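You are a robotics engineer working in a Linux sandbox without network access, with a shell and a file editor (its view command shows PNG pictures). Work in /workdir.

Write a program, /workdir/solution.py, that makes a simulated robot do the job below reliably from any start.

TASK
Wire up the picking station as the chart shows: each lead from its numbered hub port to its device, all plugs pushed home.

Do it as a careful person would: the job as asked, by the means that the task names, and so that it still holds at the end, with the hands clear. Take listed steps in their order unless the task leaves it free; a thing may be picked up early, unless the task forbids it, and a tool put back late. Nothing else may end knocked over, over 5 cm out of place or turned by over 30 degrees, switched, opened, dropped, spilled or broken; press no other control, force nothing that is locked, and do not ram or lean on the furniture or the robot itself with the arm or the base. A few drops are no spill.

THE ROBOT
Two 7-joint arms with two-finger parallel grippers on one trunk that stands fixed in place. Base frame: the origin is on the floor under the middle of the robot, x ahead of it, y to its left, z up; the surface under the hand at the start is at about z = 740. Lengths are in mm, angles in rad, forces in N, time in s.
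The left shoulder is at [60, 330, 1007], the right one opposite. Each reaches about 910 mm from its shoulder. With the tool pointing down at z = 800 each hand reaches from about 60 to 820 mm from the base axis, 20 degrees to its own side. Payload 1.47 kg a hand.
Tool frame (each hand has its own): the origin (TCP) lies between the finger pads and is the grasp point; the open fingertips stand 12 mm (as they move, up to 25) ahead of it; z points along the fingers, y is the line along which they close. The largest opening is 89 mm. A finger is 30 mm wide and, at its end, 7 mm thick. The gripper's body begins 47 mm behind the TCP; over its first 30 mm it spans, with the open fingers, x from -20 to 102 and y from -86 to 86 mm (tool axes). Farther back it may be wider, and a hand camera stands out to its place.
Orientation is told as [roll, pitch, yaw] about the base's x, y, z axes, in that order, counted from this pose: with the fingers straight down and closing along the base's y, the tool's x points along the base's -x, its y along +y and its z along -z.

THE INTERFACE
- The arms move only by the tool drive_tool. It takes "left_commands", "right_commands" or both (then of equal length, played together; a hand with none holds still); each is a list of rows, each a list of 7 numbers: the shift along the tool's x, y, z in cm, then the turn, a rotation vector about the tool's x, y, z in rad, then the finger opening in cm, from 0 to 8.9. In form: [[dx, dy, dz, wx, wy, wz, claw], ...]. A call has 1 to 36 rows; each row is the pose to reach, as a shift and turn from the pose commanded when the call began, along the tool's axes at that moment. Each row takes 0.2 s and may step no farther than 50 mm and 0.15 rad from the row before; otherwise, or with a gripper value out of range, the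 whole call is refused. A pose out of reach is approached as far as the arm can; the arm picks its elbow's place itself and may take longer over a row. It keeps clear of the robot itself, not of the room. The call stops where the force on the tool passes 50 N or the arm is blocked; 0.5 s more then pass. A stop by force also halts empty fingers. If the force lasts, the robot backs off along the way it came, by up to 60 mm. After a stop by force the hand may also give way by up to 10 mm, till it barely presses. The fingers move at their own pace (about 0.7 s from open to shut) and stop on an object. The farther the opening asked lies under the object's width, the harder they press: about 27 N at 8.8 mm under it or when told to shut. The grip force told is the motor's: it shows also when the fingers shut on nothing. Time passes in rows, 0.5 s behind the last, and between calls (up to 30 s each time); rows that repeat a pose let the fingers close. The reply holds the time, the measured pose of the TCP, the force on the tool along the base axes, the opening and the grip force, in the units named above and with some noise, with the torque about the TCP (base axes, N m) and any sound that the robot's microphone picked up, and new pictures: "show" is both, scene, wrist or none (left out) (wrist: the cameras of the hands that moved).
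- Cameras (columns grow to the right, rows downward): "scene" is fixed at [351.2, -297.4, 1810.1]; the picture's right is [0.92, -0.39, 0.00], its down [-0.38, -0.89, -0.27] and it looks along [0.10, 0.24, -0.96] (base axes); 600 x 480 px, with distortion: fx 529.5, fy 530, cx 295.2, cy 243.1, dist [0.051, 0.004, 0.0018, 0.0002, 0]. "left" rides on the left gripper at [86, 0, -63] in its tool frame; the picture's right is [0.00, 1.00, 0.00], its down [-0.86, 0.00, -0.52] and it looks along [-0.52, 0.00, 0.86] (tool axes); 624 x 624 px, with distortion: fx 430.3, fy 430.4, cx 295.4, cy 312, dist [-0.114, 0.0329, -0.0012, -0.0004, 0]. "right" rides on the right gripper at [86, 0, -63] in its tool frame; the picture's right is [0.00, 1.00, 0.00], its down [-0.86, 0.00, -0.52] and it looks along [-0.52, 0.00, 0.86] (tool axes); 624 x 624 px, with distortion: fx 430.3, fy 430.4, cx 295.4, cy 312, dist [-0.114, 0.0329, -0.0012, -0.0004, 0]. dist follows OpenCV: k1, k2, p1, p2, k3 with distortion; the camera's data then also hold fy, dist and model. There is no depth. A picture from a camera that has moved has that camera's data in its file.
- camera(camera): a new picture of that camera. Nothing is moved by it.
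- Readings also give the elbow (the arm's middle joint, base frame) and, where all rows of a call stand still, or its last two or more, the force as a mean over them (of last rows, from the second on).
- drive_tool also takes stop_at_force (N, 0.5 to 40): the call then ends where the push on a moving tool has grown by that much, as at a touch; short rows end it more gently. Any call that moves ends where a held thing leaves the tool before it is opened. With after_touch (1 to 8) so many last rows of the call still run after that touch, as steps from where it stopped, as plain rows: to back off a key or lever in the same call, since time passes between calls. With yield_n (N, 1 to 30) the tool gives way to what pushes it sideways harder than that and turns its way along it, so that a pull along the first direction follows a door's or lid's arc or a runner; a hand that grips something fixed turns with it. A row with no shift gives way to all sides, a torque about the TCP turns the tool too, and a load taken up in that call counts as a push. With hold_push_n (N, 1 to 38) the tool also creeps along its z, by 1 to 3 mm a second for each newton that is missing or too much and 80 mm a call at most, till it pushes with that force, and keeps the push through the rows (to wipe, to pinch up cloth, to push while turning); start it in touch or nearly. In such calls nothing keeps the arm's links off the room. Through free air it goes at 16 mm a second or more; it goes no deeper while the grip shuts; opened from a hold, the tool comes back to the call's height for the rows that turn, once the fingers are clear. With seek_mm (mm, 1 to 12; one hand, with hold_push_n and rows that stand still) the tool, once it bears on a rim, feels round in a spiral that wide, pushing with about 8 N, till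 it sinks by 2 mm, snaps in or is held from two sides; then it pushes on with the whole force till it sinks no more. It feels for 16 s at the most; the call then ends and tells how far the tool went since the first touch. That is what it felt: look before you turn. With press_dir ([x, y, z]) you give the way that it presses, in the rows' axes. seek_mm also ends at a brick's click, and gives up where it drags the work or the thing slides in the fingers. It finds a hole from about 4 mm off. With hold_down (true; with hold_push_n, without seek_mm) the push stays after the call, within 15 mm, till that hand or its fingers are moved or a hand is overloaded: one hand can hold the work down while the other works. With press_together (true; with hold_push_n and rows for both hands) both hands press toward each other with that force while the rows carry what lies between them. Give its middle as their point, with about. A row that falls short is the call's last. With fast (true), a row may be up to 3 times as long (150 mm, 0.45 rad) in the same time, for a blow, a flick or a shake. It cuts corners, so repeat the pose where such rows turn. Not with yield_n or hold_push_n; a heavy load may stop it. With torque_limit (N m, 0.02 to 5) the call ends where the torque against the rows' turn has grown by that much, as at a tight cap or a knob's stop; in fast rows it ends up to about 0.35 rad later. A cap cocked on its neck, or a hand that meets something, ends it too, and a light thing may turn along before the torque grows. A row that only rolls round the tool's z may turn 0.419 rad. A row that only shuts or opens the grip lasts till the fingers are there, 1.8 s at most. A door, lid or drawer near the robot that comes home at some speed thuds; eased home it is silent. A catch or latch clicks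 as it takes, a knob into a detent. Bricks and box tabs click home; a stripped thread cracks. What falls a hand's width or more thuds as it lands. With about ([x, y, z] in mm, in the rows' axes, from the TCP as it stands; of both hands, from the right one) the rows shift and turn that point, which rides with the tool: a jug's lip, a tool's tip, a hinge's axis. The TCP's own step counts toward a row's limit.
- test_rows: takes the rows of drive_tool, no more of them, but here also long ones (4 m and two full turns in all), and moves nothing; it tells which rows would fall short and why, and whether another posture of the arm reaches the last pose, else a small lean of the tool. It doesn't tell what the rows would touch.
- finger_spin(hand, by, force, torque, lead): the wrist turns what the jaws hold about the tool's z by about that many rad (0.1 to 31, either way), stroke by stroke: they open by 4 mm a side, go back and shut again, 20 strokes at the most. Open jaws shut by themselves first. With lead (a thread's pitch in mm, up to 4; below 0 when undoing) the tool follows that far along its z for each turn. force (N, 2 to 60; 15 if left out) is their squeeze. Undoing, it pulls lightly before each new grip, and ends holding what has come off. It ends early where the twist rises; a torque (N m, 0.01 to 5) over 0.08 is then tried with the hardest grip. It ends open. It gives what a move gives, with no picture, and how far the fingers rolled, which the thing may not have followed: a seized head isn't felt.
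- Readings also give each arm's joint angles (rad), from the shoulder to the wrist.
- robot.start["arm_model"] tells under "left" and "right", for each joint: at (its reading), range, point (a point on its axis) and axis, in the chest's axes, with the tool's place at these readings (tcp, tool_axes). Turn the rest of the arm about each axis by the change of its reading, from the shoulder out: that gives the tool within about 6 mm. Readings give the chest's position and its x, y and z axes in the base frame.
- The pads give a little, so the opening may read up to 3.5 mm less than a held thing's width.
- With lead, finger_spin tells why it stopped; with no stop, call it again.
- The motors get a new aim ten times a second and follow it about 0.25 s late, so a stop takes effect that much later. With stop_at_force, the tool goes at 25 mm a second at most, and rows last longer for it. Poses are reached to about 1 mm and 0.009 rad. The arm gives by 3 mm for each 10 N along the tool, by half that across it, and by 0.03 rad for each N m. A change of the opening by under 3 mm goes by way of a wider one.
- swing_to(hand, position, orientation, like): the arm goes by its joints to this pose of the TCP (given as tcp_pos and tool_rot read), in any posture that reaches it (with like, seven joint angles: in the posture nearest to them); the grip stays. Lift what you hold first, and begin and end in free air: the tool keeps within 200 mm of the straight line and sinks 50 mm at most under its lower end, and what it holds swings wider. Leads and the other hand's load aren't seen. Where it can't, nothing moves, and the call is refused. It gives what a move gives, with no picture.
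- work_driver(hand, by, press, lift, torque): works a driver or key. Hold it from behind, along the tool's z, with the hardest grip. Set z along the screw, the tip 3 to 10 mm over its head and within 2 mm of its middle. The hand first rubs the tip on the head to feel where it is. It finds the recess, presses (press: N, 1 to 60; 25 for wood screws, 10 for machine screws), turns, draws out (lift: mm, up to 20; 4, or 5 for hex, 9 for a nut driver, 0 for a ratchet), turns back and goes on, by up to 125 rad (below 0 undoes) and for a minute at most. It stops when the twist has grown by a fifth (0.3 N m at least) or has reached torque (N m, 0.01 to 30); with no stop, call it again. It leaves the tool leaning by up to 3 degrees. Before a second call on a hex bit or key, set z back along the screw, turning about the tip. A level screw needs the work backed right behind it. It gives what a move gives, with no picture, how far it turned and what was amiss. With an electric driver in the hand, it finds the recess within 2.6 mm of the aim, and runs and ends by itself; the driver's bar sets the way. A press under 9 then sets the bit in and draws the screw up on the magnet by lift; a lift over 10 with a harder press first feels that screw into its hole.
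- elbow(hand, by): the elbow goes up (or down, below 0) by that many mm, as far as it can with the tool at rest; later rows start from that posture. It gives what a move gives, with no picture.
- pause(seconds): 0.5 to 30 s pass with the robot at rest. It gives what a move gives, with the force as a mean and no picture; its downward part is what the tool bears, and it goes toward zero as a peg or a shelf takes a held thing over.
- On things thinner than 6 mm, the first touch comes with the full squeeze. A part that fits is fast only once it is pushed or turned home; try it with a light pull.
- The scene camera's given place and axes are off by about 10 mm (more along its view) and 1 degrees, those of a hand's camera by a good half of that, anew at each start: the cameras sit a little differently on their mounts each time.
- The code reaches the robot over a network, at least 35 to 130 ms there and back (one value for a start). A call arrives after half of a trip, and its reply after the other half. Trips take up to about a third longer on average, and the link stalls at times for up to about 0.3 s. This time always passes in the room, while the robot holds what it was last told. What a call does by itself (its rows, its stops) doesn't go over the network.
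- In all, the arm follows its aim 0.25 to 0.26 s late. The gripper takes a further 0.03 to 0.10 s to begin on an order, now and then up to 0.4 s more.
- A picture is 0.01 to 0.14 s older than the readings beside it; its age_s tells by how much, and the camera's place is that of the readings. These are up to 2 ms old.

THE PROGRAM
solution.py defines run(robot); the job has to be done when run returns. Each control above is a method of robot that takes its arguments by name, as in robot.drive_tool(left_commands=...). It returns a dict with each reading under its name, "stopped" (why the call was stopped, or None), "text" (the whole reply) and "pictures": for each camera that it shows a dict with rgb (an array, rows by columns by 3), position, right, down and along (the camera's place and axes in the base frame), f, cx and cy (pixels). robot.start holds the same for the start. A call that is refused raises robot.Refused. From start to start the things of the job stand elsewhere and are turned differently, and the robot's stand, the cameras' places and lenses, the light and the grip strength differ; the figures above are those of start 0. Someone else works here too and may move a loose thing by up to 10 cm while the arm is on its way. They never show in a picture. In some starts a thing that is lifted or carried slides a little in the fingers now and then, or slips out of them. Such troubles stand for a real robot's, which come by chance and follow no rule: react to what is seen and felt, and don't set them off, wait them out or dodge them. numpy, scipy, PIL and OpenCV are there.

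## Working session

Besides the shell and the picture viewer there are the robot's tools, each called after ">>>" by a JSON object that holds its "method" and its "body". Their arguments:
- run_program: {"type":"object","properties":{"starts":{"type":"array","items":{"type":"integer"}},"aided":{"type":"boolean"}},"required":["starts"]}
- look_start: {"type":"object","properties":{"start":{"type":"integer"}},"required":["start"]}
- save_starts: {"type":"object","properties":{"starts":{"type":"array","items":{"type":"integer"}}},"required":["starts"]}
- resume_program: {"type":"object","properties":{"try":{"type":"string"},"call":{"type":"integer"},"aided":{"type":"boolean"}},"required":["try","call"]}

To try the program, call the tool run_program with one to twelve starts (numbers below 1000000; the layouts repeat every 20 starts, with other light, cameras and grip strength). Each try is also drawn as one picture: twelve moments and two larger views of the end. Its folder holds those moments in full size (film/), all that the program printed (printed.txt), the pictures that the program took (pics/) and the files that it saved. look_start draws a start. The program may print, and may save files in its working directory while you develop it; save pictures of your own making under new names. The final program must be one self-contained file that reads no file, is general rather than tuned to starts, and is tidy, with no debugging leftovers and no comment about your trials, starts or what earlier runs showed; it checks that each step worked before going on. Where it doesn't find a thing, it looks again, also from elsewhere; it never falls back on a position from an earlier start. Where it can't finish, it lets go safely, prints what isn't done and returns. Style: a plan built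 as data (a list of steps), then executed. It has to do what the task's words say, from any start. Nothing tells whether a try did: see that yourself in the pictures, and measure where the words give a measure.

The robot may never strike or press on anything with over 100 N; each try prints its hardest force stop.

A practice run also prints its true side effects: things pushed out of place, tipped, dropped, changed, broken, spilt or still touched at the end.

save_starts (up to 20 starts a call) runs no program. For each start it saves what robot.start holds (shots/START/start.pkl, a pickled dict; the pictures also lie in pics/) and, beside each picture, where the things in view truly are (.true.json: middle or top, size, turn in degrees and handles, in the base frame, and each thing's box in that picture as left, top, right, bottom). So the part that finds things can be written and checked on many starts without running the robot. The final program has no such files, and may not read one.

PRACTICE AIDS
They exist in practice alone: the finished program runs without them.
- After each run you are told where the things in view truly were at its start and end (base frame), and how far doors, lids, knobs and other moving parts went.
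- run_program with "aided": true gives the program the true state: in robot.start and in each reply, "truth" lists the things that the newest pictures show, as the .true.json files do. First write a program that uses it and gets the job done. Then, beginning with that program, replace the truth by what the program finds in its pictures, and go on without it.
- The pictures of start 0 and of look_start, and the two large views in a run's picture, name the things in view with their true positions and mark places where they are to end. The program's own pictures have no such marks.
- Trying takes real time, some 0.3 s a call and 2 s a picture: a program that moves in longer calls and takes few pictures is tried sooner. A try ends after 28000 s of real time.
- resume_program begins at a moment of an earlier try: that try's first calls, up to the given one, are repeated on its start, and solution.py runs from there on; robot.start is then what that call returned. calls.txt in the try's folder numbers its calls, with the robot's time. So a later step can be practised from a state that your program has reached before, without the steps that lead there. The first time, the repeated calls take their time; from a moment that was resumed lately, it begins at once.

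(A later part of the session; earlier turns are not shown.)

View /workdir/v/a.png

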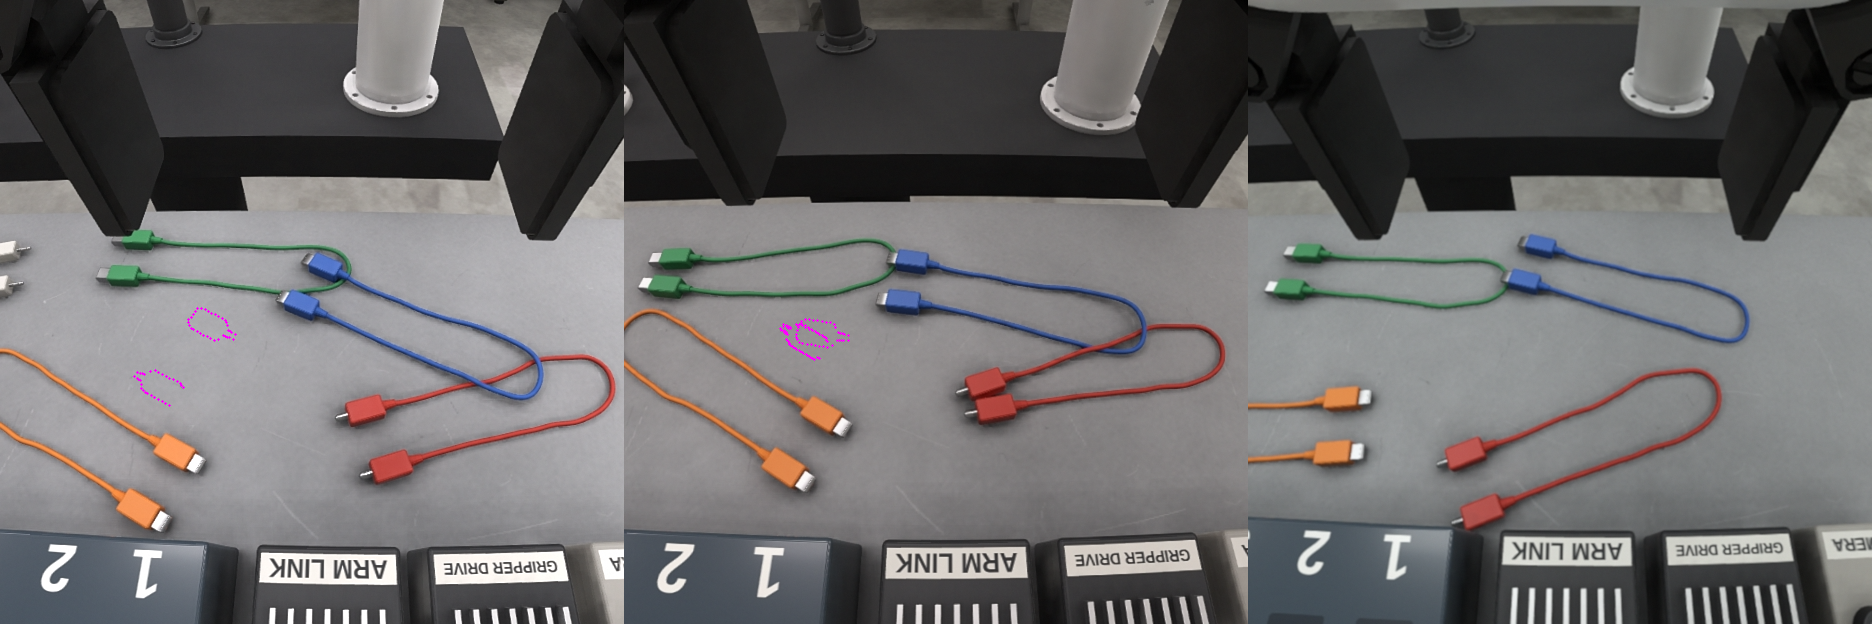

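```bash
cd /workdir/dev; wc -l p*.py; cat p1_model.py p3_hand.py
```

```text
  180 p1_model.py
  403 p2_see.py
  310 p3_hand.py
  493 p4_job.py
   34 p5_dev.py
 1420 total
"""Wire the picking station: every lead from its hub port to its device.

The hand cameras find the row of sockets and are calibrated on it. Each plug is
then measured from several sides, gripped from above, carried to its socket and
pushed in until it snaps home. Lengths are in mm, angles in rad, forces in N.

A pose is (x, y, z, roll, pitch, yaw). A plug's x axis points along its tip. A
hand's x axis points away from its camera and its z axis up along the fingers.
"""
import itertools
from dataclasses import dataclass

import cv2
import numpy as np
from scipy import ndimage
from scipy.optimize import least_squares
from scipy.spatial.transform import Rotation

# ---------------------------------------------------------------- the job

CHART = {  # lead: (hub port, device)
    "red": ("HUB 1", "GRIPPER DRIVE"),
    "blue": ("HUB 2", "BIN CAMERA"),
    "green": ("HUB 3", "ARM LINK"),
    "white": ("HUB 4", "FORCE SENSOR"),
    "orange": ("HUB 5", "WRIST CAMERA"),
    "yellow": ("HUB 6", "SIGNAL LAMP"),
}
SOCKETS = {  # to the left of the hub's middle, along the station's face
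    "BIN CAMERA": 385, "GRIPPER DRIVE": 295, "ARM LINK": 205,
    "HUB 1": 115, "HUB 2": 69, "HUB 3": 23, "HUB 4": -23, "HUB 5": -69, "HUB 6": -115,
    "WRIST CAMERA": -205, "FORCE SENSOR": -295, "SIGNAL LAMP": -385,
}
ORDER = ("yellow", "orange", "red", "blue", "green", "white")  # so that finished leads cover few loose ones
SOCKET_HEIGHT = 45.0
STATION_BOXES = np.array([  # low and high corner: into the face, to the left, up
    [[0, -145, 0], [100, 145, 84]],       # hub
    [[0, -424, 0], [100, 424, 73]],       # devices
    [[12, -424, 0], [100, 424, 83]],      # their fins and lenses
    [[20, -405, 0], [60, -365, 124]],     # beacon
    [[135, -330, 0], [400, 330, 450]],    # chart
], float)
BENCH_DEPTH = 300.0  # of the table in front of the station
TABLE_LEVEL = 740.0  # first guess; it is measured along with the station

BODY = np.array([14.0, 8.5, 6.5])  # half sizes of a plug's body
ROUNDING = 1.3
BOOT_END = -24.0
CABLE_LENGTH = 370.0
TIPS = {  # length, width, height of the metal tip
    "red": (9.5, 5.5, 5.5), "blue": (9.0, 12.0, 4.5), "green": (13.0, 11.7, 8.0),
    "white": (14.0, 3.5, 3.5), "orange": (9.0, 12.0, 4.5), "yellow": (9.5, 5.5, 5.5),
}
FLAT_TIPPED = [colour for colour, (_, width, height) in TIPS.items() if width > height]
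HUES = {  # degrees from, to, and the least saturation
    "red": (-20, 14, 0.36), "orange": (14, 38, 0.36), "yellow": (38, 75, 0.36),
    "green": (100, 175, 0.24), "blue": (205, 245, 0.33),
}
BARE, HIDDEN = 0, 1  # pixel labels; the leads' follow
LABEL = {colour: 2 + i for i, colour in enumerate(CHART)}

# ---------------------------------------------------------------- the robot

TOOL_AXES = np.diag([-1.0, 1.0, -1.0])  # the tool's axes in the hand's
SHOULDER = np.array([60.0, 330, 1007])  # the left one
WRIST_BACK, WRIST_ASIDE = 247.0, 76.0   # from the TCP to the wrist's centre
EASY_SPAN = (175.0, 620.0)              # from the shoulder to the wrist's centre
FULL_SPAN = (120.0, 635.0)
WRIST_MIDDLE, WRIST_PLAY = 3.05, 2.6    # the left hand's yaw, counted from the arm's bearing
REST = np.array([380.0, 510, 1080, 0, 0, np.pi])  # of the left hand
REST_JOINTS = np.array([-0.51, -0.38, 0.0, 2.09, 0.0, 1.43, -0.51])
FINGER_TIP = 25.0                       # below the TCP, at the openings used for plugs
FINGER_HALF = 15.0
CAMERA = np.array([-86.0, 0.0, 63.0])   # in the hand's frame
WIDE_OPEN, PLUG_OPENING = 88.0, 27.0
TRAVEL_HEIGHT = 135.0                   # of the TCP over the table


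class Trouble(Exception):
    """A step did not work."""


def turn(angles):
    return Rotation.from_euler("xyz", angles).as_matrix()


def wrap(angle):
    return (angle + np.pi) % (2 * np.pi) - np.pi


def place(pose, points):
    """Points given in the frame of pose, in the frame that pose is given in."""
    return pose[:3] + np.asarray(points, float) @ turn(pose[3:]).T


def unplace(pose, points):
    return (np.asarray(points, float) - pose[:3]) @ turn(pose[3:])


def compose(outer, inner):
    angles = Rotation.from_matrix(turn(outer[3:]) @ turn(inner[3:])).as_euler("xyz")
    return np.r_[place(outer, inner[:3]), angles]


def invert(pose):
    return np.r_[unplace(pose, np.zeros(3)), Rotation.from_matrix(turn(pose[3:]).T).as_euler("xyz")]


def mirrored(pose, sign):
    """A pose of the left hand (sign 1) as the right one (sign -1) would take it."""
    return np.asarray(pose, float) * [1, sign, 1, sign, 1, sign]


def lifted(pose, by):
    return pose + np.array([0, 0, by, 0, 0, 0])


def at_height(pose, z):
    return lifted(pose, z - pose[2])


def lattice(*axes):
    return np.stack(np.meshgrid(*axes, indexing="ij"), -1).reshape(-1, len(axes)).astype(float)


def crosses_box(start, step, low, high, first=0.0, last=1.0):
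    """Whether start + t * step is inside the box for some t from first to last."""
    step = np.where(np.abs(step) < 1e-9, 1e-9, step)
    a, b = (low - start) / step, (high - start) / step
    return np.maximum(np.minimum(a, b).max(-1), first) <= np.minimum(np.maximum(a, b).min(-1), last)


def midway(colour):
    """How far to the left the middle between a lead's two sockets is."""
    return np.mean([SOCKETS[socket] for socket in CHART[colour]])


class Station:
    """The hub and the devices. Its origin is on the table, under the middle of the hub's face."""

    def __init__(self, x, y, z, heading):
        self.pose = np.array([x, y, z, 0, 0, heading])
        self.table = z
        self.heading = heading
        self.inward = np.array([np.cos(heading), np.sin(heading), 0])

    def local(self, points):
        return unplace(self.pose, points)

    def pose_at(self, ahead, left, up, roll=0.0, pitch=0.0, yaw=0.0):
        return np.r_[place(self.pose, [ahead, left, up]), roll, pitch, yaw + self.heading]

    def holes(self):
        return place(self.pose, [[0, left, SOCKET_HEIGHT] for left in SOCKETS.values()])

    def seat(self, socket):
        """The pose of a plug that is home in this socket."""
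        return self.pose_at(-BODY[0], SOCKETS[socket], SOCKET_HEIGHT)

    def in_front(self, points):
        return -self.local(points)[..., 0]

    def beside_loop(self, colour, points):
        """Below 1 at the points where this lead, once it is plugged in, would be in the fingers' way."""
        half = np.ptp([SOCKETS[socket] for socket in CHART[colour]]) / 2
        reach = 30 + 0.9 * np.sqrt((CABLE_LENGTH / 2) ** 2 - half ** 2)
        local = self.local(points)
        return np.hypot(local[..., 0] / (reach + 30), (local[..., 1] - midway(colour)) / (half + 30))

    def hides(self, points, eye):
        start, end = self.local(eye), self.local(points)
        return np.any([crosses_box(start, end - start, low, high) for low, high in STATION_BOXES], 0)

    def clearance(self, points):
        """The least distance of any of the points from the station."""
        local = self.local(points)[:, None]
        outside = np.maximum(STATION_BOXES[:, 0] - local, local - STATION_BOXES[:, 1])
        return np.linalg.norm(np.maximum(outside, 0), axis=-1).min()


# ---------------------------------------------------------------- moving a hand

class Hand:
    """One arm with its gripper and camera. Its yaw counts on past half a turn, as the wrist is wound."""

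    def __init__(self, robot, side):
        self.robot, self.side = robot, side
        self.sign = 1 if side == "left" else -1
        self.shoulder = SHOULDER * [1, self.sign, 1]
        self.mount = np.zeros(6)
        self.opening = WIDE_OPEN
        self.read(robot.start)
        self.aim = self.pose  # the pose that the arm is taken to be commanded to

    def call(self, control, **arguments):
        try:
            return getattr(self.robot, control)(**arguments)
        except self.robot.Refused as refusal:
            raise Trouble(f"the robot refused {control}: {refusal}") from None

    def read(self, reply):
        self.joints = np.array(reply[f"{self.side}_joint angles"])
        self.pose = np.r_[reply[f"{self.side}_tcp_pos"], reply[f"{self.side}_tool_rot"]]
        wound = self.middle_yaw(self.pose) + self.sign * self.joints[6]
        self.pose[5] = wound + wrap(self.pose[5] - wound)
        self.width = reply[f"{self.side}_width"]
        self.force = np.array(reply.get(f"{self.side}_mean force", reply[f"{self.side}_force"]))
        return reply

    def middle_yaw(self, pose):
        x, y, _ = pose[:3] - self.shoulder
        return np.arctan2(y, x) + self.sign * WRIST_MIDDLE

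    def span(self, pose):
        """From the shoulder to the wrist's centre, with the hand at this pose."""
        up = turn(pose[3:])[:, 2]
        span = pose[:3] + WRIST_BACK * up - self.shoulder
        across = span - (span @ up) * up
        return span - WRIST_ASIDE * across / np.linalg.norm(across)

    def reaches(self, pose):
        return (FULL_SPAN[0] < np.linalg.norm(self.span(pose)) < FULL_SPAN[1]
                and abs(wrap(pose[5] - self.middle_yaw(pose))) < WRIST_PLAY)

    def carries(self, start, end):
        """Whether the hand gets from one pose to the other without turning the long way round."""
        return self.reaches(start) and self.reaches(end) and abs(self.wound(end)[5] - self.wound(start)[5]) < 3.6

    def strain(self, pose):
        """Grows with the way to the pose, and steeply where the arm is folded or stretched right out."""
        span = np.linalg.norm(self.span(pose))
        return span / 300 + abs(span - np.clip(span, *EASY_SPAN)) / 10

    def within_reach(self, pose):
        span = self.span(pose)
        length = np.linalg.norm(span)
        return pose + np.r_[span * (np.clip(length, *EASY_SPAN) / length - 1), 0, 0, 0]

    def wound(self, pose):
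        """The same pose, with the yaw that the wrist can get to."""
        middle = self.middle_yaw(pose)
        return np.r_[pose[:5], middle + wrap(pose[5] - middle)]

    def drive(self, poses, show="none", **options):
        axes = turn(self.aim[3:]) @ TOOL_AXES
        rows = [[*((pose[:3] - self.aim[:3]) @ axes / 10).tolist(),
                 *Rotation.from_matrix(axes.T @ turn(pose[3:]) @ TOOL_AXES).as_rotvec().tolist(),
                 self.opening / 10] for pose in poses]
        reply = self.read(self.call("drive_tool", **{f"{self.side}_commands": rows}, show=show, **options))
        arrived = not reply["stopped"] and self.is_at(poses[-1], 2.0)
        self.aim = 0.55 * poses[-1] + 0.45 * self.pose if arrived else self.pose
        return reply

    def move(self, *targets, step=40.0, hold=0, show="none", **options):
        """Go through the targets in straight lines. Returns the last reply; a stop ends the move."""
        while True:
            poses = [self.aim]
            for target in map(self.wound, targets):
                change = target - poses[-1]
                count = int(max(np.linalg.norm(change[:3]) / step, np.linalg.norm(change[3:]) / 0.13)) + 1
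                poses += list(np.linspace(poses[-1], target, count + 1)[1:])
            poses = poses[1:]
            too_far = (i for i, pose in enumerate(poses) if i == 36 - hold or abs(pose[5] - self.pose[5]) > 2.8)
            count = next(too_far, None)
            if count is None:
                return self.drive(poses + poses[-1:] * hold, show, **options)
            reply = self.drive(poses[:count], **options)
            if reply["stopped"] or not self.is_at(poses[count - 1], 15):
                return reply
            targets = poses[count:]

    def is_at(self, pose, within=4.0):
        error = pose - self.pose
        return np.linalg.norm(error[:3]) < within and np.abs(wrap(error[3:])).max() < 0.02 + 0.008 * within

    def go(self, *targets, within=4.0, **options):
        """Like move, but the hand has to arrive."""
        stopped = self.move(*targets, **options)["stopped"]
        if not stopped and not self.is_at(targets[-1], within) and self.is_at(targets[-1], 15):
            stopped = self.move(targets[-1], **options)["stopped"]
        if stopped or not self.is_at(targets[-1], within):
            raise Trouble(f"the {self.side} hand did not get to {targets[-1].round(2)}: {stopped or 'out of reach'}")

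    def settle(self, pose):
        for _ in range(2):
            if not self.is_at(pose, 1.0):
                self.go(pose, hold=1)

    def grip(self, opening, show="none"):
        self.opening = opening
        return self.drive([self.aim] * 2, show)

    def swing(self, pose, joints):
        """Go to the pose by the joints, into the posture that is nearest to these angles."""
        self.read(self.call("swing_to", hand=self.side, position=pose[:3].tolist(),
                            orientation=wrap(pose[3:]).tolist(), like=joints.tolist()))
        self.aim = self.pose

    def route(self, target):
        """The corners of a way to the target that stays above the station."""
        level = TABLE_LEVEL + TRAVEL_HEIGHT
        rise = [at_height(self.pose, level)] if self.pose[2] < level - 30 else []
        arrive = [at_height(target, level)] if target[2] < level - 30 else []
        return [*rise, *arrive, target]

    def approach(self, target):
        """Come down to the target from above, and stand exactly there."""
        self.go(*self.route(at_height(target, TABLE_LEVEL + TRAVEL_HEIGHT)), within=25)
        self.go(target, hold=1)
        self.settle(target)

    def look(self, pose):
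        """Take a picture from this pose, or from as near to it as the arm gets."""
        reply = self.move(*self.route(self.within_reach(pose)), hold=1, show="wrist")
        if reply["stopped"]:
            raise Trouble(f"the {self.side} hand met something: {reply['stopped']}")
        return self.view(reply)

    def view(self, reply=None):
        """The hand camera's picture in the reply, or else a new one."""
        if not reply or self.side not in reply.get("pictures", {}):
            reply = self.call("camera", camera=self.side)
        return View(reply["pictures"][self.side], self.mount)


# ---------------------------------------------------------------- choosing a grip

def gripper_shell(opening):
    """Points on the outside of the fingers, the gripper's body, the camera and the wrist, in the hand's frame."""
    z = np.arange(-FINGER_TIP, 76, 5)
    half_x = np.interp(z, [35, 47], [FINGER_HALF + 0.5, 22])
    half_y = np.interp(z, [-25, -10, 10, 20, 50], [*(opening / 2 + np.array([7, 13, 17, 34])), 67])
    sides = [np.c_[a * half_x, b * half_y, z] for a in (-1, 1) for b in (-1, 0, 1)]
    x = np.arange(-124.0, -20, 6)
    underside = np.interp(x, [-124, -106, -70, -20], [70, 42, 63, 85])
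    camera = [np.c_[x, np.full(len(x), y), underside] for y in (-25, 0, 25)]
    return np.concatenate([*sides, *camera, lattice((-45, 45), (-60, 60), (110, 150, 200, 250))])


def plug_points(colour):
    length, width, height = TIPS[colour]
    return np.r_[lattice(np.linspace(-1, 1, 12), np.linspace(-1, 1, 8), (0, 1)) * BODY,
                 lattice(np.arange(0, length + 1, 2) + BODY[0], (-width / 2, 0, width / 2), [height / 2]),
                 lattice(np.arange(BOOT_END, -BODY[0], 2), (-3, 0, 3), [3])]


def solid_clutter(plugs):
    """Points on these plugs, and the cost of each: if it is between or under the fingers, and if they brush it."""
    points = np.concatenate([np.zeros((0, 3))] + [place(plug.pose, plug_points(plug.colour)) for plug in plugs])
    return points, np.full((len(points), 2), 5.0)


def clutter_around(plug, views, others, station):
    """As solid_clutter, together with the cables near the plug: the places coloured in all the views."""
    grid = lattice(np.arange(-55, 36, 2.5), np.arange(-44, 45, 2), (4, 11, 15, 20, 26, 33, 41, 50))
    points = place(np.r_[plug.pose[:2], station.table, 0, 0, plug.pose[5]], grid)
    labels = np.array([view.label_at(view.project(points)[0]) for view in views])
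    taken = np.zeros(len(points), bool)
    x, y, _ = unplace(plug.pose, points).T
    for colour, label in LABEL.items():
        shown = (labels > BARE).all(0) & ((labels == label).sum(0) >= 2)
        if colour == plug.colour:
            shown &= np.abs(y) > np.where(x > -BODY[0] - 3, BODY[1] + 2.5, 5.5)
        elif colour == "white":  # metal tips look white too
            shown &= (np.abs(y) > BODY[1]) | (x < BODY[0] - 3)
        taken |= shown
    solid, costs = solid_clutter(others)
    return np.r_[points[taken], solid], np.r_[np.where(grid[taken, 2:] < 5, [0.08, 0.02], [0.6, 0.06]), costs]


@dataclass(frozen=True)
class Hold:
    """A way to hold a plug."""
    part: str
    spot: float    # of the fingers' middle, along the plug
    opening: float
    depths: tuple  # the least and the most that the fingertips go past the plug's axis
    cost: float


HOLDS = (
    Hold("sides", -6.5, PLUG_OPENING, (-1.5, 4.0), 0.0),
    Hold("sides", -6.5, 22, (-1.5, 4.0), 0.3),
    Hold("sides", -6.5, PLUG_OPENING, (-1.5, 1.2), 0.0),
    Hold("sides", -6.5, 22, (-1.5, 1.2), 0.3),
    Hold("sides", 8, PLUG_OPENING, (-1.5, 4.0), 0.5),
    Hold("sides", 17, 23, (-1.5, 1.2), 1.5),
    Hold("boot", -31, 12, (2.0, 5.5), 1.0),
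)
TILTS = lattice((0, 0.2, -0.2, 0.35, -0.35), (0, 0.17, 0.32, -0.17))  # roll and pitch of the hand
WIDTHS = {"sides": (11.5, 18.5), "boot": (3.0, 9.5)}


@dataclass
class Grip:
    hand: Hand
    hold: Hold
    pose: np.ndarray
    spot: np.ndarray  # the plug's pose
    cost: float

    def held(self, plug, hand_pose):
        """Where the plug sits in the hand once the fingers have shut on it."""
        held = compose(invert(hand_pose), unrolled(plug.pose))
        if self.hold.part == "sides":
            return np.array([held[0], 0, held[2], 0, held[4], np.pi * round(held[5] / np.pi)])
        return held

    def plugs_in(self, plug, seat, station):
        """Whether the plug can go into this seat held like this."""
        if self.hold.part != "sides":
            return False
        grasp = invert(self.held(plug, self.pose))
        poses = [compose(pose, grasp) for pose in np.linspace(before_socket(seat, plug.colour), seat, 3)]
        shell = gripper_shell(PLUG_OPENING)
        return all(self.hand.carries(self.pose, pose) and station.clearance(place(pose, shell)) > 2 for pose in poses)

    def likeness(self, other):
        """1 for the same grip, falling to 0 for one that differs clearly."""
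        change = self.pose - other.pose
        distance = np.r_[change[:3] / 20, wrap(change[3:]) / 0.5]
        return np.exp(-distance @ distance) * (1 if self.hand is other.hand else 0.5)


def unrolled(pose):
    return pose * [1, 1, 1, 0, 1, 1]


def before_socket(seat, colour, gap=5.0):
    return compose(seat, np.array([-TIPS[colour][0] - gap, 0, 0, 0, 0, 0]))


def off_the_table(pose, opening, station):
    """The hand's pose, raised as far as the gripper needs to stay above the table."""
    return lifted(pose, max(station.table + 0.8 - place(pose, gripper_shell(opening))[:, 2].min(), 0))


def backed_off(pose, by):
    return np.r_[place(pose, [0, 0, by]), pose[3:]]


def grips_for(plug, hands, clutter, station):
    """The ways to take the plug from above, the best first."""
    points, costs = clutter
    grips = []
    for hold, tilt in itertools.product(HOLDS, TILTS):
        shell = gripper_shell(hold.opening)
        for facing in (np.pi, 0):
            pose = compose(unrolled(plug.pose), np.array([hold.spot, 0, 0, 0, 0, facing]))
            pose[3:5] = np.clip(pose[3:5], -0.5, 0.5) + tilt
            rise = turn(pose[3:])[2]
            room = pose[2] - station.table - 0.8 - np.abs(rise[:2]) @ [FINGER_HALF, hold.opening / 2 + 7]
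            depth = min(hold.depths[1], room / rise[2])
            bite = depth + (hold.part == "boot") * 12 * np.cos(facing) * np.sin(tilt[1])
            if bite < max(hold.depths[0], 10.5 * abs(tilt[0]) - 4.1):
                continue
            pose = backed_off(pose, FINGER_TIP - depth)
            if min(station.clearance(place(backed_off(pose, by), shell)) for by in (0, 20)) < 3:
                continue
            x, y, z = unplace(pose, points).T
            outside = np.abs(y) - hold.opening / 2
            met = ((np.abs(x) < FINGER_HALF + 1.5) & (z > -FINGER_TIP - 0.5)
                   & (outside < np.interp(z, [-25, -10, 10, 20], [9, 15, 19, 36])))
            crowding = np.where(outside < 6, *costs.T)[met].sum()
            cost = crowding + hold.cost + 0.5 * (facing == 0) + np.abs(tilt) @ [3, 2] + 0.05 * (4 - depth)
            grips += [Grip(hand, hold, pose, plug.pose, cost + hand.strain(pose))
                      for hand in hands if hand.reaches(pose)]
    return sorted(grips, key=lambda grip: grip.cost)


def free_spots(plug, view, station, loops):
    """Poses near the plug at which it would lie in the open and clear of these leads' loops, the best first."""
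    headings = np.r_[plug.pose[5], station.heading + np.array([-1.5, 0, 1.5])]
    shifts = lattice(np.arange(-160, 161, 10), np.arange(-160, 161, 10), headings)
    poses = np.zeros((len(shifts), 6))
    poses[:, :2], poses[:, 2], poses[:, 5] = plug.pose[:2] + shifts[:, :2], station.table + BODY[2], shifts[:, 2]
    footprint = place_all(poses, lattice(np.arange(-26, 27, 4), np.arange(-28, 29, 4), [-3]))
    labels = view.label_at(view.project(footprint)[0])
    vacated = (np.abs(unplace(plug.pose, footprint)[..., :2] - [-12, 0]) < [42, 11]).all(-1)
    taken = np.where(labels == HIDDEN, 0.15, labels > HIDDEN) * ~vacated
    ahead = station.in_front(poses[:, :3])
    tethers = np.linalg.norm([poses[:, :3] - station.seat(socket)[:3] for socket in CHART[plug.colour]], axis=-1)
    cost = (30 * taken.mean(1) + np.maximum(85 - ahead, 0) / 10 + np.maximum(ahead - BENCH_DEPTH + 55, 0) / 6
            + np.maximum(tethers.max(0) - CABLE_LENGTH + 30, 0) / 20
            + np.linalg.norm(shifts[:, :2], axis=1) / 100 + np.abs(wrap(poses[:, 5] - plug.pose[5])) / 2)
    for colour in loops:
        cost += np.interp(station.beside_loop(colour, poses[:, :3]), [0, 1, 1.05, 1.2], [10, 6, 1.5, 0])
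    return poses[cost.argsort()]
```

```bash
cd /workdir/dev; cat p4_job.py
```

```text
# ---------------------------------------------------------------- the steps

SEARCH_POSES = ((330, 70, 1020, 0, -0.3, 0), (280, 160, 1020, 0, -0.4, 0), (430, 120, 1000, 0, -0.3, 0))
CALIBRATION_POSES = (  # of the left hand, in the station's frame
    (-130, 70, 100, 0, -0.45, 0.1), (-75, 110, 130, 0.4, 0.05, 0.2), (-120, 300, 105, 0, -0.4, 0.3),
    (-90, 230, 110, -0.3, -0.1, 1.1), (-90, 100, 108, -0.42, 0, 1.57),
    (-90, 70, 108, 0.42, 0, -1.57), (-90, 200, 110, 0.35, -0.1, -1.3),
)
CLOSE_LOOKS = (  # of the hand, from the plug: away from the camera, sideways, up
    (-10, 55, 115), (55, 0, 115), (-10, -55, 115),
)
DOUBTFUL = 0.33  # misfit
DETOUR = 4.0     # cost of laying a plug down first
ATTEMPTS = 9     # for each lead and round
ROUNDS = 4
CARRY_HEIGHT = 100.0
PUSH = 18.0
TIPPING_ROLL = 0.95  # that lays a plug flat which stands on its edge
HALF_TURN = np.array([0, 0, 0, 0, 0, np.pi])


class Job:
    def __init__(self, robot):
        self.robot = robot
        self.hands = [Hand(robot, "left"), Hand(robot, "right")]
        self.station = None
        self.seated = {}     # socket: colour
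        self.last_left = {}  # colour: how far to the left its loose plugs were last seen
        self.laid = {}       # colour: the spot where a plug was laid aside, and its socket
        self.begun = set()   # the leads whose wiring has begun
        self.failed = []     # grips that did not work in this step
        self.tipping = itertools.cycle((TIPPING_ROLL, -TIPPING_ROLL))
        self.inspected = False

    # ------------------------------------------------------------ getting about

    def rest(self, hand):
        """Bring an arm to its side, into its usual posture."""
        pose = mirrored(REST, hand.sign)
        if not hand.is_at(pose, 30):
            hand.move(*hand.route(pose))
        if not hand.is_at(pose, 30) or np.abs(hand.joints - REST_JOINTS).max() > 0.9:
            print("  swing", hand.side, hand.pose, hand.joints)  # DEV
            if hand.pose[2] < pose[2] - 80:
                hand.move(at_height(hand.pose, pose[2] - 80))
            if hand.pose[2] < TABLE_LEVEL + 90:
                raise Trouble(f"the {hand.side} hand does not come up from the table")
            hand.swing(pose, REST_JOINTS)

    def use(self, hand):
        """Get the other arm out of this one's way, and unwind this one if its shoulder is twisted far."""
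        for other in self.hands:
            if other is not hand:
                self.rest(other)
        if np.abs(hand.joints[[0, 2]]).max() > 2:
            self.rest(hand)
        return hand

    def hand_for(self, pose):
        return self.use(min(self.hands, key=lambda hand: np.linalg.norm(hand.span(pose))))

    def see(self, hand, pose):
        """A labelled picture from this pose, without the plugs that are home."""
        view = hand.look(pose).classify(self.station)
        for socket, colour in self.seated.items():
            corners = lattice((BOOT_END - 2, BODY[0]), (-11.5, 11.5), (-9.5, 9.5))
            view.hide(place(self.station.seat(socket), corners), colour)
        return view

    def withdraw(self):
        """Let go of whatever a hand holds near the table, and lift the hands clear."""
        for hand in self.hands:
            if hand.opening == 0:
                if hand.width > 1:
                    low = at_height(hand.pose, TABLE_LEVEL + FINGER_TIP + 6)
                    hand.move(off_the_table(low, PLUG_OPENING, self.station), step=5, stop_at_force=3)
                hand.grip(max(PLUG_OPENING, hand.width + 6))
            for options in ({"stop_at_force": 4}, {"step": 4}):
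                if hand.pose[2] < TABLE_LEVEL + TRAVEL_HEIGHT - 30:
                    hand.move(at_height(hand.pose, TABLE_LEVEL + TRAVEL_HEIGHT - 20), **options)

    def park(self):
        self.withdraw()
        for hand in self.hands:
            self.rest(hand)

    def recover(self, trouble):
        print(trouble)
        try:
            self.park()
        except Trouble as further:
            print(further)

    # ------------------------------------------------------------ the station

    def measure_station(self):
        self.find_station()
        self.calibrate()

    def find_station(self):
        views = (hand.view(self.robot.start) for hand in self.hands if self.station is None)
        further = (self.use(hand).look(mirrored(pose, hand.sign)) for hand in self.hands for pose in SEARCH_POSES)
        for view in itertools.chain(views, further):
            matched, station = recognise_station(view)
            print("station", matched)  # DEV
            if matched > 5.5:
                self.station = station
                return
        raise Trouble("the row of sockets was not found")

    def calibrate(self):
        """Measure the station and both cameras' mounts from close pictures of the sockets."""
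        shots = []
        for hand in self.hands:
            self.use(hand)
            for pose in CALIBRATION_POSES:
                picture = hand.look(self.station.pose_at(*mirrored(pose, hand.sign))).picture
                shots.append((hand.side, picture, dark_holes(picture["rgb"])))
        for within in (22, 8):
            self.fit_station(shots, within, leeway=10)
        self.station = Station(*self.station.pose[:2], self.feel_table(), self.station.heading)
        if self.fit_station(shots, 3, leeway=0.15, wobble=0.07) > 0.6:
            raise Trouble("the sockets do not lie as expected")

    def fit_station(self, shots, within, **leeways):
        mounts = {hand.side: hand.mount for hand in self.hands}
        sightings = [(side, picture, match_holes(View(picture, mounts[side]), holes, self.station, within))
                     for side, picture, holes in shots]
        sightings = [sighting for sighting in sightings if sighting[2]]
        if any(sum(len(pairs) for side, _, pairs in sightings if side == own) < 8 for own in mounts):
            raise Trouble("too few sockets were seen from close by")
        self.station, mounts, error = adjust(self.station, mounts, sightings, **leeways)
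        print("calibration", self.station.pose * [1, 1, 1, 0, 0, 1000], round(error, 2), *[m * [1, 1, 1, 1e3, 1e3, 1e3] for m in mounts.values()], [len(s[2]) for s in sightings])  # DEV
        for hand in self.hands:
            hand.mount = mounts[hand.side]
        return error

    def feel_table(self):
        """Touch a bare spot with the fingertips. Returns the table's level."""
        view = self.overview(-250)
        spots = place(self.station.pose, lattice(np.arange(-170, -79, 10), np.arange(-400, -99, 10), [0]))
        patch = lattice(*[np.arange(-32, 33, 2)] * 2, [0])
        taken = (view.label_at(view.project(spots[:, None] + patch)[0]) != BARE).sum(1)
        for spot in spots[taken.argsort()[:40:15]]:
            touch = np.r_[spot + [0, 0, FINGER_TIP], 0, 0, -np.pi / 2]
            hand = self.hand_for(touch)
            hand.opening = PLUG_OPENING
            hand.approach(lifted(touch, 20))
            stopped = hand.move(lifted(touch, -6), step=1.5, hold=2, stop_at_force=3)["stopped"]
            level = hand.pose[2] - FINGER_TIP
            print("  table", level, hand.force, hand.pose)  # DEV
            self.withdraw()
            if stopped and abs(level - self.station.table) < 2.5:
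                return level
        raise Trouble("the table was not felt where it was seen")

    # ------------------------------------------------------------ finding loose plugs

    def overview(self, left, ahead=70, up=260):
        """Look out over the table from above the sockets."""
        pose = self.station.pose_at(-ahead, left, up, yaw=np.pi)
        hand = self.hand_for(pose)
        hand.opening = WIDE_OPEN
        return self.see(hand, pose)

    def sightings(self, colour):
        """Yield (plugs, view) for each overview that shows loose plugs of this colour, doubtful ones late."""
        first = self.last_left.get(colour, midway(colour))
        lefts = [first, *sorted((-400, -200, 0, 200, 400), key=lambda left: abs(left - first))]
        for ahead, up in ((70, 260), (170, 200)):
            doubtful = []
            for left in lefts:
                view = self.overview(left, ahead, up)
                plugs = find_plugs(view, colour, self.station)
                self.report("overview", plugs, view)  # DEV
                if plugs and min(map(self.doubt, plugs)) < DOUBTFUL:
                    yield plugs, view
                elif plugs:
                    doubtful.append((plugs, view))
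            yield from sorted(doubtful, key=lambda sighting: min(map(self.doubt, sighting[0])))

    def doubt(self, plug):
        """A plug's misfit, and more for each grip that failed at its place."""
        return plug.misfit + 0.07 * sum(plug.gap(grip.spot) < 10 for grip in self.failed)

    def examine(self, plug):
        """Measure a plug from close by. Returns it with the clutter around it, or None if it is not there."""
        hand = self.hand_for(np.r_[plug.pose[:2], self.station.table + 60, 0, 0, 0])
        hand.opening = PLUG_OPENING
        yaw = hand.middle_yaw(plug.pose)
        yaw += np.clip(wrap(plug.pose[5] + np.pi - yaw), -2.1, 2.1)
        views, corners = [], place(plug.pose, BODY_CORNERS)
        for offset in CLOSE_LOOKS:
            pose = compose(np.r_[plug.pose[:2], self.station.table, 0, 0, yaw], np.r_[offset, 0, 0, 0])
            for _ in range(12):
                if self.station.hides(corners[self.station.in_front(corners) > 2], place(pose, CAMERA)).any():
                    pose[:3] -= 7 * self.station.inward
            while self.station.clearance(place(pose, gripper_shell(hand.opening))) < 15:
                pose[:3] += [0, 0, 8] - 2 * self.station.inward
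            views.append(self.see(hand, pose))
        fits = [fit for colour in CHART for fit in measure_plugs(views, colour, self.station, plug.pose)]
        self.report("close", fits, views[-1])  # DEV
        own = [fit for fit in fits if fit.colour == plug.colour and fit.gap(plug.pose) < 45]
        if not own:
            return None
        plug = min(own, key=lambda fit: fit.misfit + max(fit.gap(plug.pose) - 10, 0) / 100)
        others = [fit for fit in fits if fit.gap(plug.pose) > 12 or fit.colour not in (plug.colour, "white")]
        return plug, clutter_around(plug, views, others + self.seated_plugs(), self.station)

    def seated_plugs(self):
        return [Plug(colour, self.station.seat(socket), 0.0) for socket, colour in self.seated.items()]

    def open_sockets(self, colour):
        return sorted((socket for socket in CHART[colour] if socket not in self.seated), key=SOCKETS.get)

    def pair_off(self, plugs):
        """Give each plug of a lead an open socket, so that the lead's legs do not cross."""
        colour = plugs[0].colour
        sockets = self.open_sockets(colour)
        plugs = sorted((plug for plug in plugs if plug.misfit < plugs[0].misfit + 0.2), key=self.doubt)
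        if len(sockets) < 2:
            return [(plug, sockets[0]) for plug in plugs]
        if colour in self.laid:
            spot, socket = self.laid[colour]
            plugs.sort(key=lambda plug: plug.gap(spot))
            sockets.sort(key=lambda other: other != socket)
        elif unplace(plugs[0].pose, plugs[-1].pose[:3])[1] < 0:
            plugs.reverse()
        return list(zip(plugs, sockets))

    def locate(self, colour):
        """Find a loose plug of this colour, the handier of two: it, its clutter, its socket and an overview."""
        def effort(pair):
            plug, socket = pair
            clutter = solid_clutter([other for other in plugs if other is not plug])
            cost = self.choose_grip(plug, clutter, socket, DETOUR)[0]
            return cost + self.station.in_front(plug.pose[:3]) / 80 + 12 * self.doubt(plug)

        for plugs, view in self.sightings(colour):
            for plug, socket in sorted(self.pair_off(plugs), key=effort):
                found = self.examine(plug)
                if found:
                    self.last_left[colour] = self.station.local(found[0].pose[:3])[1]
                    return (*found, socket, view)
        return None

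    def in_the_way(self, colour):
        """Like locate, for a plug of another lead that lies where this lead is going to hang."""
        view = self.overview(midway(colour))
        for other in ORDER:
            plugs = find_plugs(view, other, self.station) if other != colour and self.open_sockets(other) else []
            self.report("room", plugs, view) if plugs else 0  # DEV
            for plug, socket in self.pair_off(plugs) if plugs else ():
                if self.doubt(plug) < DOUBTFUL and self.station.beside_loop(colour, plug.pose[:3]) < 1:
                    found = self.examine(plug)
                    if found:
                        return (*found, socket, view)
        return None

    # ------------------------------------------------------------ handling loose plugs

    def choose_grip(self, plug, clutter, socket, detour):
        """The least cost, its grip, and whether the plug is to go straight into the socket with that grip."""
        seat = self.station.seat(socket)
        best = (np.inf, None, False)
        for grip in grips_for(plug, self.hands, clutter, self.station):
            cost = grip.cost + 1.5 * sum(map(grip.likeness, self.failed))
            if cost + detour < best[0]:
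                best = (cost + detour, grip, False)
            cost += grip.hand.strain(seat)
            if cost < best[0] and grip.plugs_in(plug, seat, self.station):
                best = (cost, grip, True)
        return best

    def pick(self, plug, grip):
        """Shut the fingers on the plug. Returns its pose in the hand."""
        hand = self.use(grip.hand)
        hand.opening = grip.hold.opening
        hand.approach(backed_off(grip.pose, 20))
        hand.go(grip.pose, step=5, hold=1, stop_at_force=6)
        hand.settle(grip.pose)
        hand.grip(0)
        print("  gripped", hand.pose - hand.wound(grip.pose), hand.width, hand.force)  # DEV
        least, most = WIDTHS[grip.hold.part]
        if not least < hand.width < most:
            width = hand.width
            hand.grip(grip.hold.opening)
            raise Trouble(f"the fingers shut to {width:.0f} mm, not on the plug's {grip.hold.part}")
        self.check_hold(hand, grip.held(plug, hand.pose), plug.colour)  # DEV
        return grip.held(plug, hand.pose)

    def carry(self, hand, target, level):
        """Bring the hand with its plug over the target, at this level or above, without tugging at the cable."""
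        width, shell = hand.width, gripper_shell(PLUG_OPENING)
        way = np.linspace(hand.pose, hand.wound(target), 20)
        while level < TABLE_LEVEL + TRAVEL_HEIGHT and any(
                self.station.clearance(place(at_height(pose, level), shell)) < 4 for pose in way):
            level += 10
        hand.go(at_height(hand.pose, level), at_height(target, level), step=15, hold=1, stop_at_force=6)
        if hand.width < width - 2:
            raise Trouble("the plug slipped out of the fingers")

    def put_down(self, hand, target, opening):
        """Carry the held plug low to where the hand is at the target, and let go."""
        self.carry(hand, target, max(hand.pose[2], target[2] + 25))
        hand.move(lifted(target, 8), step=10, stop_at_force=4)
        hand.move(target, step=3, stop_at_force=3)
        hand.grip(opening)
        hand.move(backed_off(hand.pose, 18), step=6, stop_at_force=6)

    def lay_aside(self, plug, grip, held, socket, view, roll):
        """Lay the held plug down in the open, rolled by so much, where it can be taken for its socket."""
        hand, seat = grip.hand, self.station.seat(socket)
        opening = min(grip.hold.opening, hand.width + 8)
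        for spot in free_spots(plug, view, self.station, self.begun - {plug.colour})[:1000]:
            target = off_the_table(compose(spot + [0, 0, 0, roll, 0, 0], invert(held)), opening, self.station)
            handy = any(other.carries(compose(spot, HALF_TURN), compose(seat, HALF_TURN)) for other in self.hands)
            if (handy and hand.carries(grip.pose, target)
                    and self.station.clearance(place(target, gripper_shell(opening))) > 5):
                print("  lay aside at", self.station.local(spot[:3]), spot[5], roll)  # DEV
                self.laid[plug.colour] = spot, socket
                return self.put_down(hand, target, opening)
        raise Trouble("there is no free place to lay the plug")

    # ------------------------------------------------------------ sockets

    def check_hold(self, hand, held, colour, reply=None):  # DEV
        view = hand.view(reply).classify(self.station)  # DEV
        fitted = refine(held, [view], colour, (3, 0.3, 3, 0, 0.1, 0.02), hand.pose)  # DEV
        print("  in hand", CALLS[0], held[[0, 2, 4, 5]], (fitted - held)[[0, 1, 2, 4]], "perp %.1f" % (0.7 * (fitted - held)[[0, 2]].sum()), misfit(compose(hand.pose, held), [view], colour), misfit(compose(hand.pose, fitted), [view], colour))  # DEV

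    def push_home(self, hand, home):
        """Push the held plug in, till the hand is at home or past it. Returns whether the plug snapped in."""
        reply = hand.move(home + np.r_[10 * self.station.inward, 0, 0, 0], step=1.5, hold=2, stop_at_force=PUSH)
        print("  pushed", hand.pose - hand.wound(home), hand.force, reply.get("heard"), bool(reply["stopped"]))  # DEV
        if "snap" not in reply.get("heard", "") and reply["stopped"] and hand.width > WIDTHS["sides"][0]:
            direction = self.station.inward @ turn(hand.pose[3:]) @ TOOL_AXES
            reply = hand.drive([hand.aim] * 3, hold_push_n=PUSH, seek_mm=4, press_dir=direction.tolist())
            print("  sought", hand.pose - hand.wound(home), hand.force, reply.get("heard"), reply["stopped"])  # DEV
        return "snap" in reply.get("heard", "") and (home - hand.pose)[:3] @ self.station.inward < 5

    def plug_in(self, plug, grip, held, socket):
        """Take the held plug to its socket and push it home. If that fails, put it back."""
        hand, seat = grip.hand, self.station.seat(socket)
        ready = compose(before_socket(seat, plug.colour), invert(held))
        level = self.station.table + CARRY_HEIGHT
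        try:
            self.carry(hand, ready, level)
            hand.go(ready, step=10, hold=1, stop_at_force=6)
            hand.settle(ready)
            self.check_hold(hand, held, plug.colour)  # DEV
            if not self.push_home(hand, compose(seat, invert(held))):
                hand.move(ready, step=5)
                hand.move(at_height(ready, level), step=15, stop_at_force=6)
                raise Trouble(f"the plug did not go into {socket}")
        except Trouble:
            if hand.width > WIDTHS["sides"][0]:
                self.put_down(hand, lifted(grip.pose, 2), grip.hold.opening)
            raise
        self.seated[socket] = plug.colour
        hand.grip(PLUG_OPENING)
        aside = unplace(seat, compose(hand.pose, held)[:3])[1]
        self.station = Station(*self.station.pose_at(0, 0.25 * np.clip(aside, -1.5, 1.5), 0)[[0, 1, 2, 5]])

    def handle(self, plug, clutter, socket, view, detour):
        """Plug a plug in, or lay it in the open if that costs less. Returns whether it was laid down."""
        cost, grip, direct = self.choose_grip(plug, clutter, socket, detour)
        if not grip:
            raise Trouble(f"no hand gets at the {plug.colour} plug")
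        print("  grip", socket, grip.hand.side, grip.hold.part, grip.hold.spot, grip.hold.opening, grip.pose, round(grip.cost, 2), round(cost, 2), direct)  # DEV
        try:
            held = self.pick(plug, grip)
            on_edge = grip.hold.part == "sides" and grip.hand.width < BODY[1] + BODY[2]
            roll = next(self.tipping) if on_edge and plug.colour in FLAT_TIPPED else 0
            direct = direct and not roll
            if direct:
                self.plug_in(plug, grip, held, socket)
            else:
                self.lay_aside(plug, grip, held, socket, view, roll)
            self.withdraw()
        except Trouble as trouble:
            self.failed.append(grip)
            self.recover(f"{plug.colour} lead: {trouble}")
            return False
        return not direct

    def make_room(self, colour):
        """Move other leads' plugs out from where this lead is going to hang."""
        self.begun.add(colour)
        self.failed = []
        for _ in range(4):
            found = self.open_sockets(colour) and self.in_the_way(colour)
            if not found:
                return
            self.handle(*found, detour=0)

    def wire(self, colour):
        """Plug in both ends of a lead. The more often a plug was laid aside, the less that is preferred."""
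        self.failed, detours = [], {socket: DETOUR for socket in CHART[colour]}
        for _ in range(ATTEMPTS):
            if not self.open_sockets(colour):
                return
            self.inspected = False
            found = self.locate(colour)
            if not found:
                raise Trouble(f"no loose {colour} plug was found")
            socket = found[2]
            detours[socket] += 1.5 * self.handle(*found, detours[socket])

    def press_again(self, socket, out):
        """Grip a plug that sticks out of its socket by so much and push it. Returns whether it is there."""
        pose = compose(self.station.seat(socket), np.array([-6.5 - out, 0, 0, 0, 0.17, np.pi]))
        pose = backed_off(pose, FINGER_TIP - 4)
        hand = self.hand_for(pose)
        hand.opening = PLUG_OPENING
        hand.approach(lifted(pose, 25))
        hand.go(pose, step=5, hold=1, stop_at_force=5)
        hand.grip(0)
        there = hand.width > WIDTHS["sides"][0]
        if there:
            hand.move(pose + np.r_[(out + 8) * self.station.inward, 0, 0, 0], step=1.5, hold=2, stop_at_force=PUSH)
        print("  pressed again", socket, there, hand.pose - hand.wound(pose), hand.force)  # DEV
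        hand.grip(PLUG_OPENING)
        self.withdraw()
        return there

    def inspect(self):
        """Look down on the sockets: press home what sticks out, and note what is missing."""
        if self.inspected:
            return
        checked = True
        for left in (295, 70, -70, -295):
            pose = self.station.pose_at(-85, left, 160, pitch=0.3, yaw=np.pi)
            hand = self.hand_for(pose)
            hand.opening = WIDE_OPEN
            view = hand.look(pose).classify(self.station)
            for socket, colour in list(self.seated.items()):
                if abs(SOCKETS[socket] - left) > 100 or SOCKETS[socket] * left < 0:
                    continue
                out = sticks_out(view, colour, self.station.seat(socket))
                print("  inspect", socket, out and round(out, 1), CALLS[0])  # DEV
                try:
                    if (out is None or out > 2) and not self.press_again(socket, out or 0):
                        del self.seated[socket]
                except Trouble as trouble:
                    checked = False
                    self.recover(f"{socket}: {trouble}")
        self.inspected = checked

    def report(self, what, plugs, view):  # DEV
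        print(f"  {what} #{CALLS[0]}", " ".join(f"{p.colour[:2]}{self.station.local(p.pose[:3]).round(1).tolist()}r{p.pose[3]:.2f}p{p.pose[4]:.2f}h{np.degrees(wrap(p.pose[5])):.0f}m{p.misfit:.2f}" for p in plugs))  # DEV


@dataclass(frozen=True)
class Step:
    name: str
    arguments: tuple = ()
    tries: int = 2
    vital: bool = False


def make_plan():
    """Measure the station, wire each lead and look the work over. Later rounds mend what is amiss."""
    wiring = [Step(name, (colour,)) for colour in ORDER for name in ("make_room", "wire")]
    return [Step("measure_station", tries=3, vital=True), *(wiring + [Step("inspect")]) * ROUNDS, Step("park")]


def execute(job, step):
    """Returns whether the step went through."""
    for _ in range(step.tries):
        try:
            dev_step(job, step.name, step.arguments)  # DEV
            getattr(job, step.name)(*step.arguments)
            return True
        except Trouble as trouble:
            job.recover(trouble)
    return False


def run(robot):
    robot = Recorder(robot)  # DEV
    job = Job(robot)
    plan = make_plan()
    plan = dev_plan(job, plan)  # DEV
    for step in plan:
        if not execute(job, step) and step.vital:
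            break
    dev_step(job, "end", ())  # DEV
    if STEPS: return print("seated", job.seated)  # DEV
    for colour, sockets in CHART.items():
        for socket in sockets:
            if socket not in job.seated:
                print(f"Not done: the {colour} lead is not plugged into {socket}")
```

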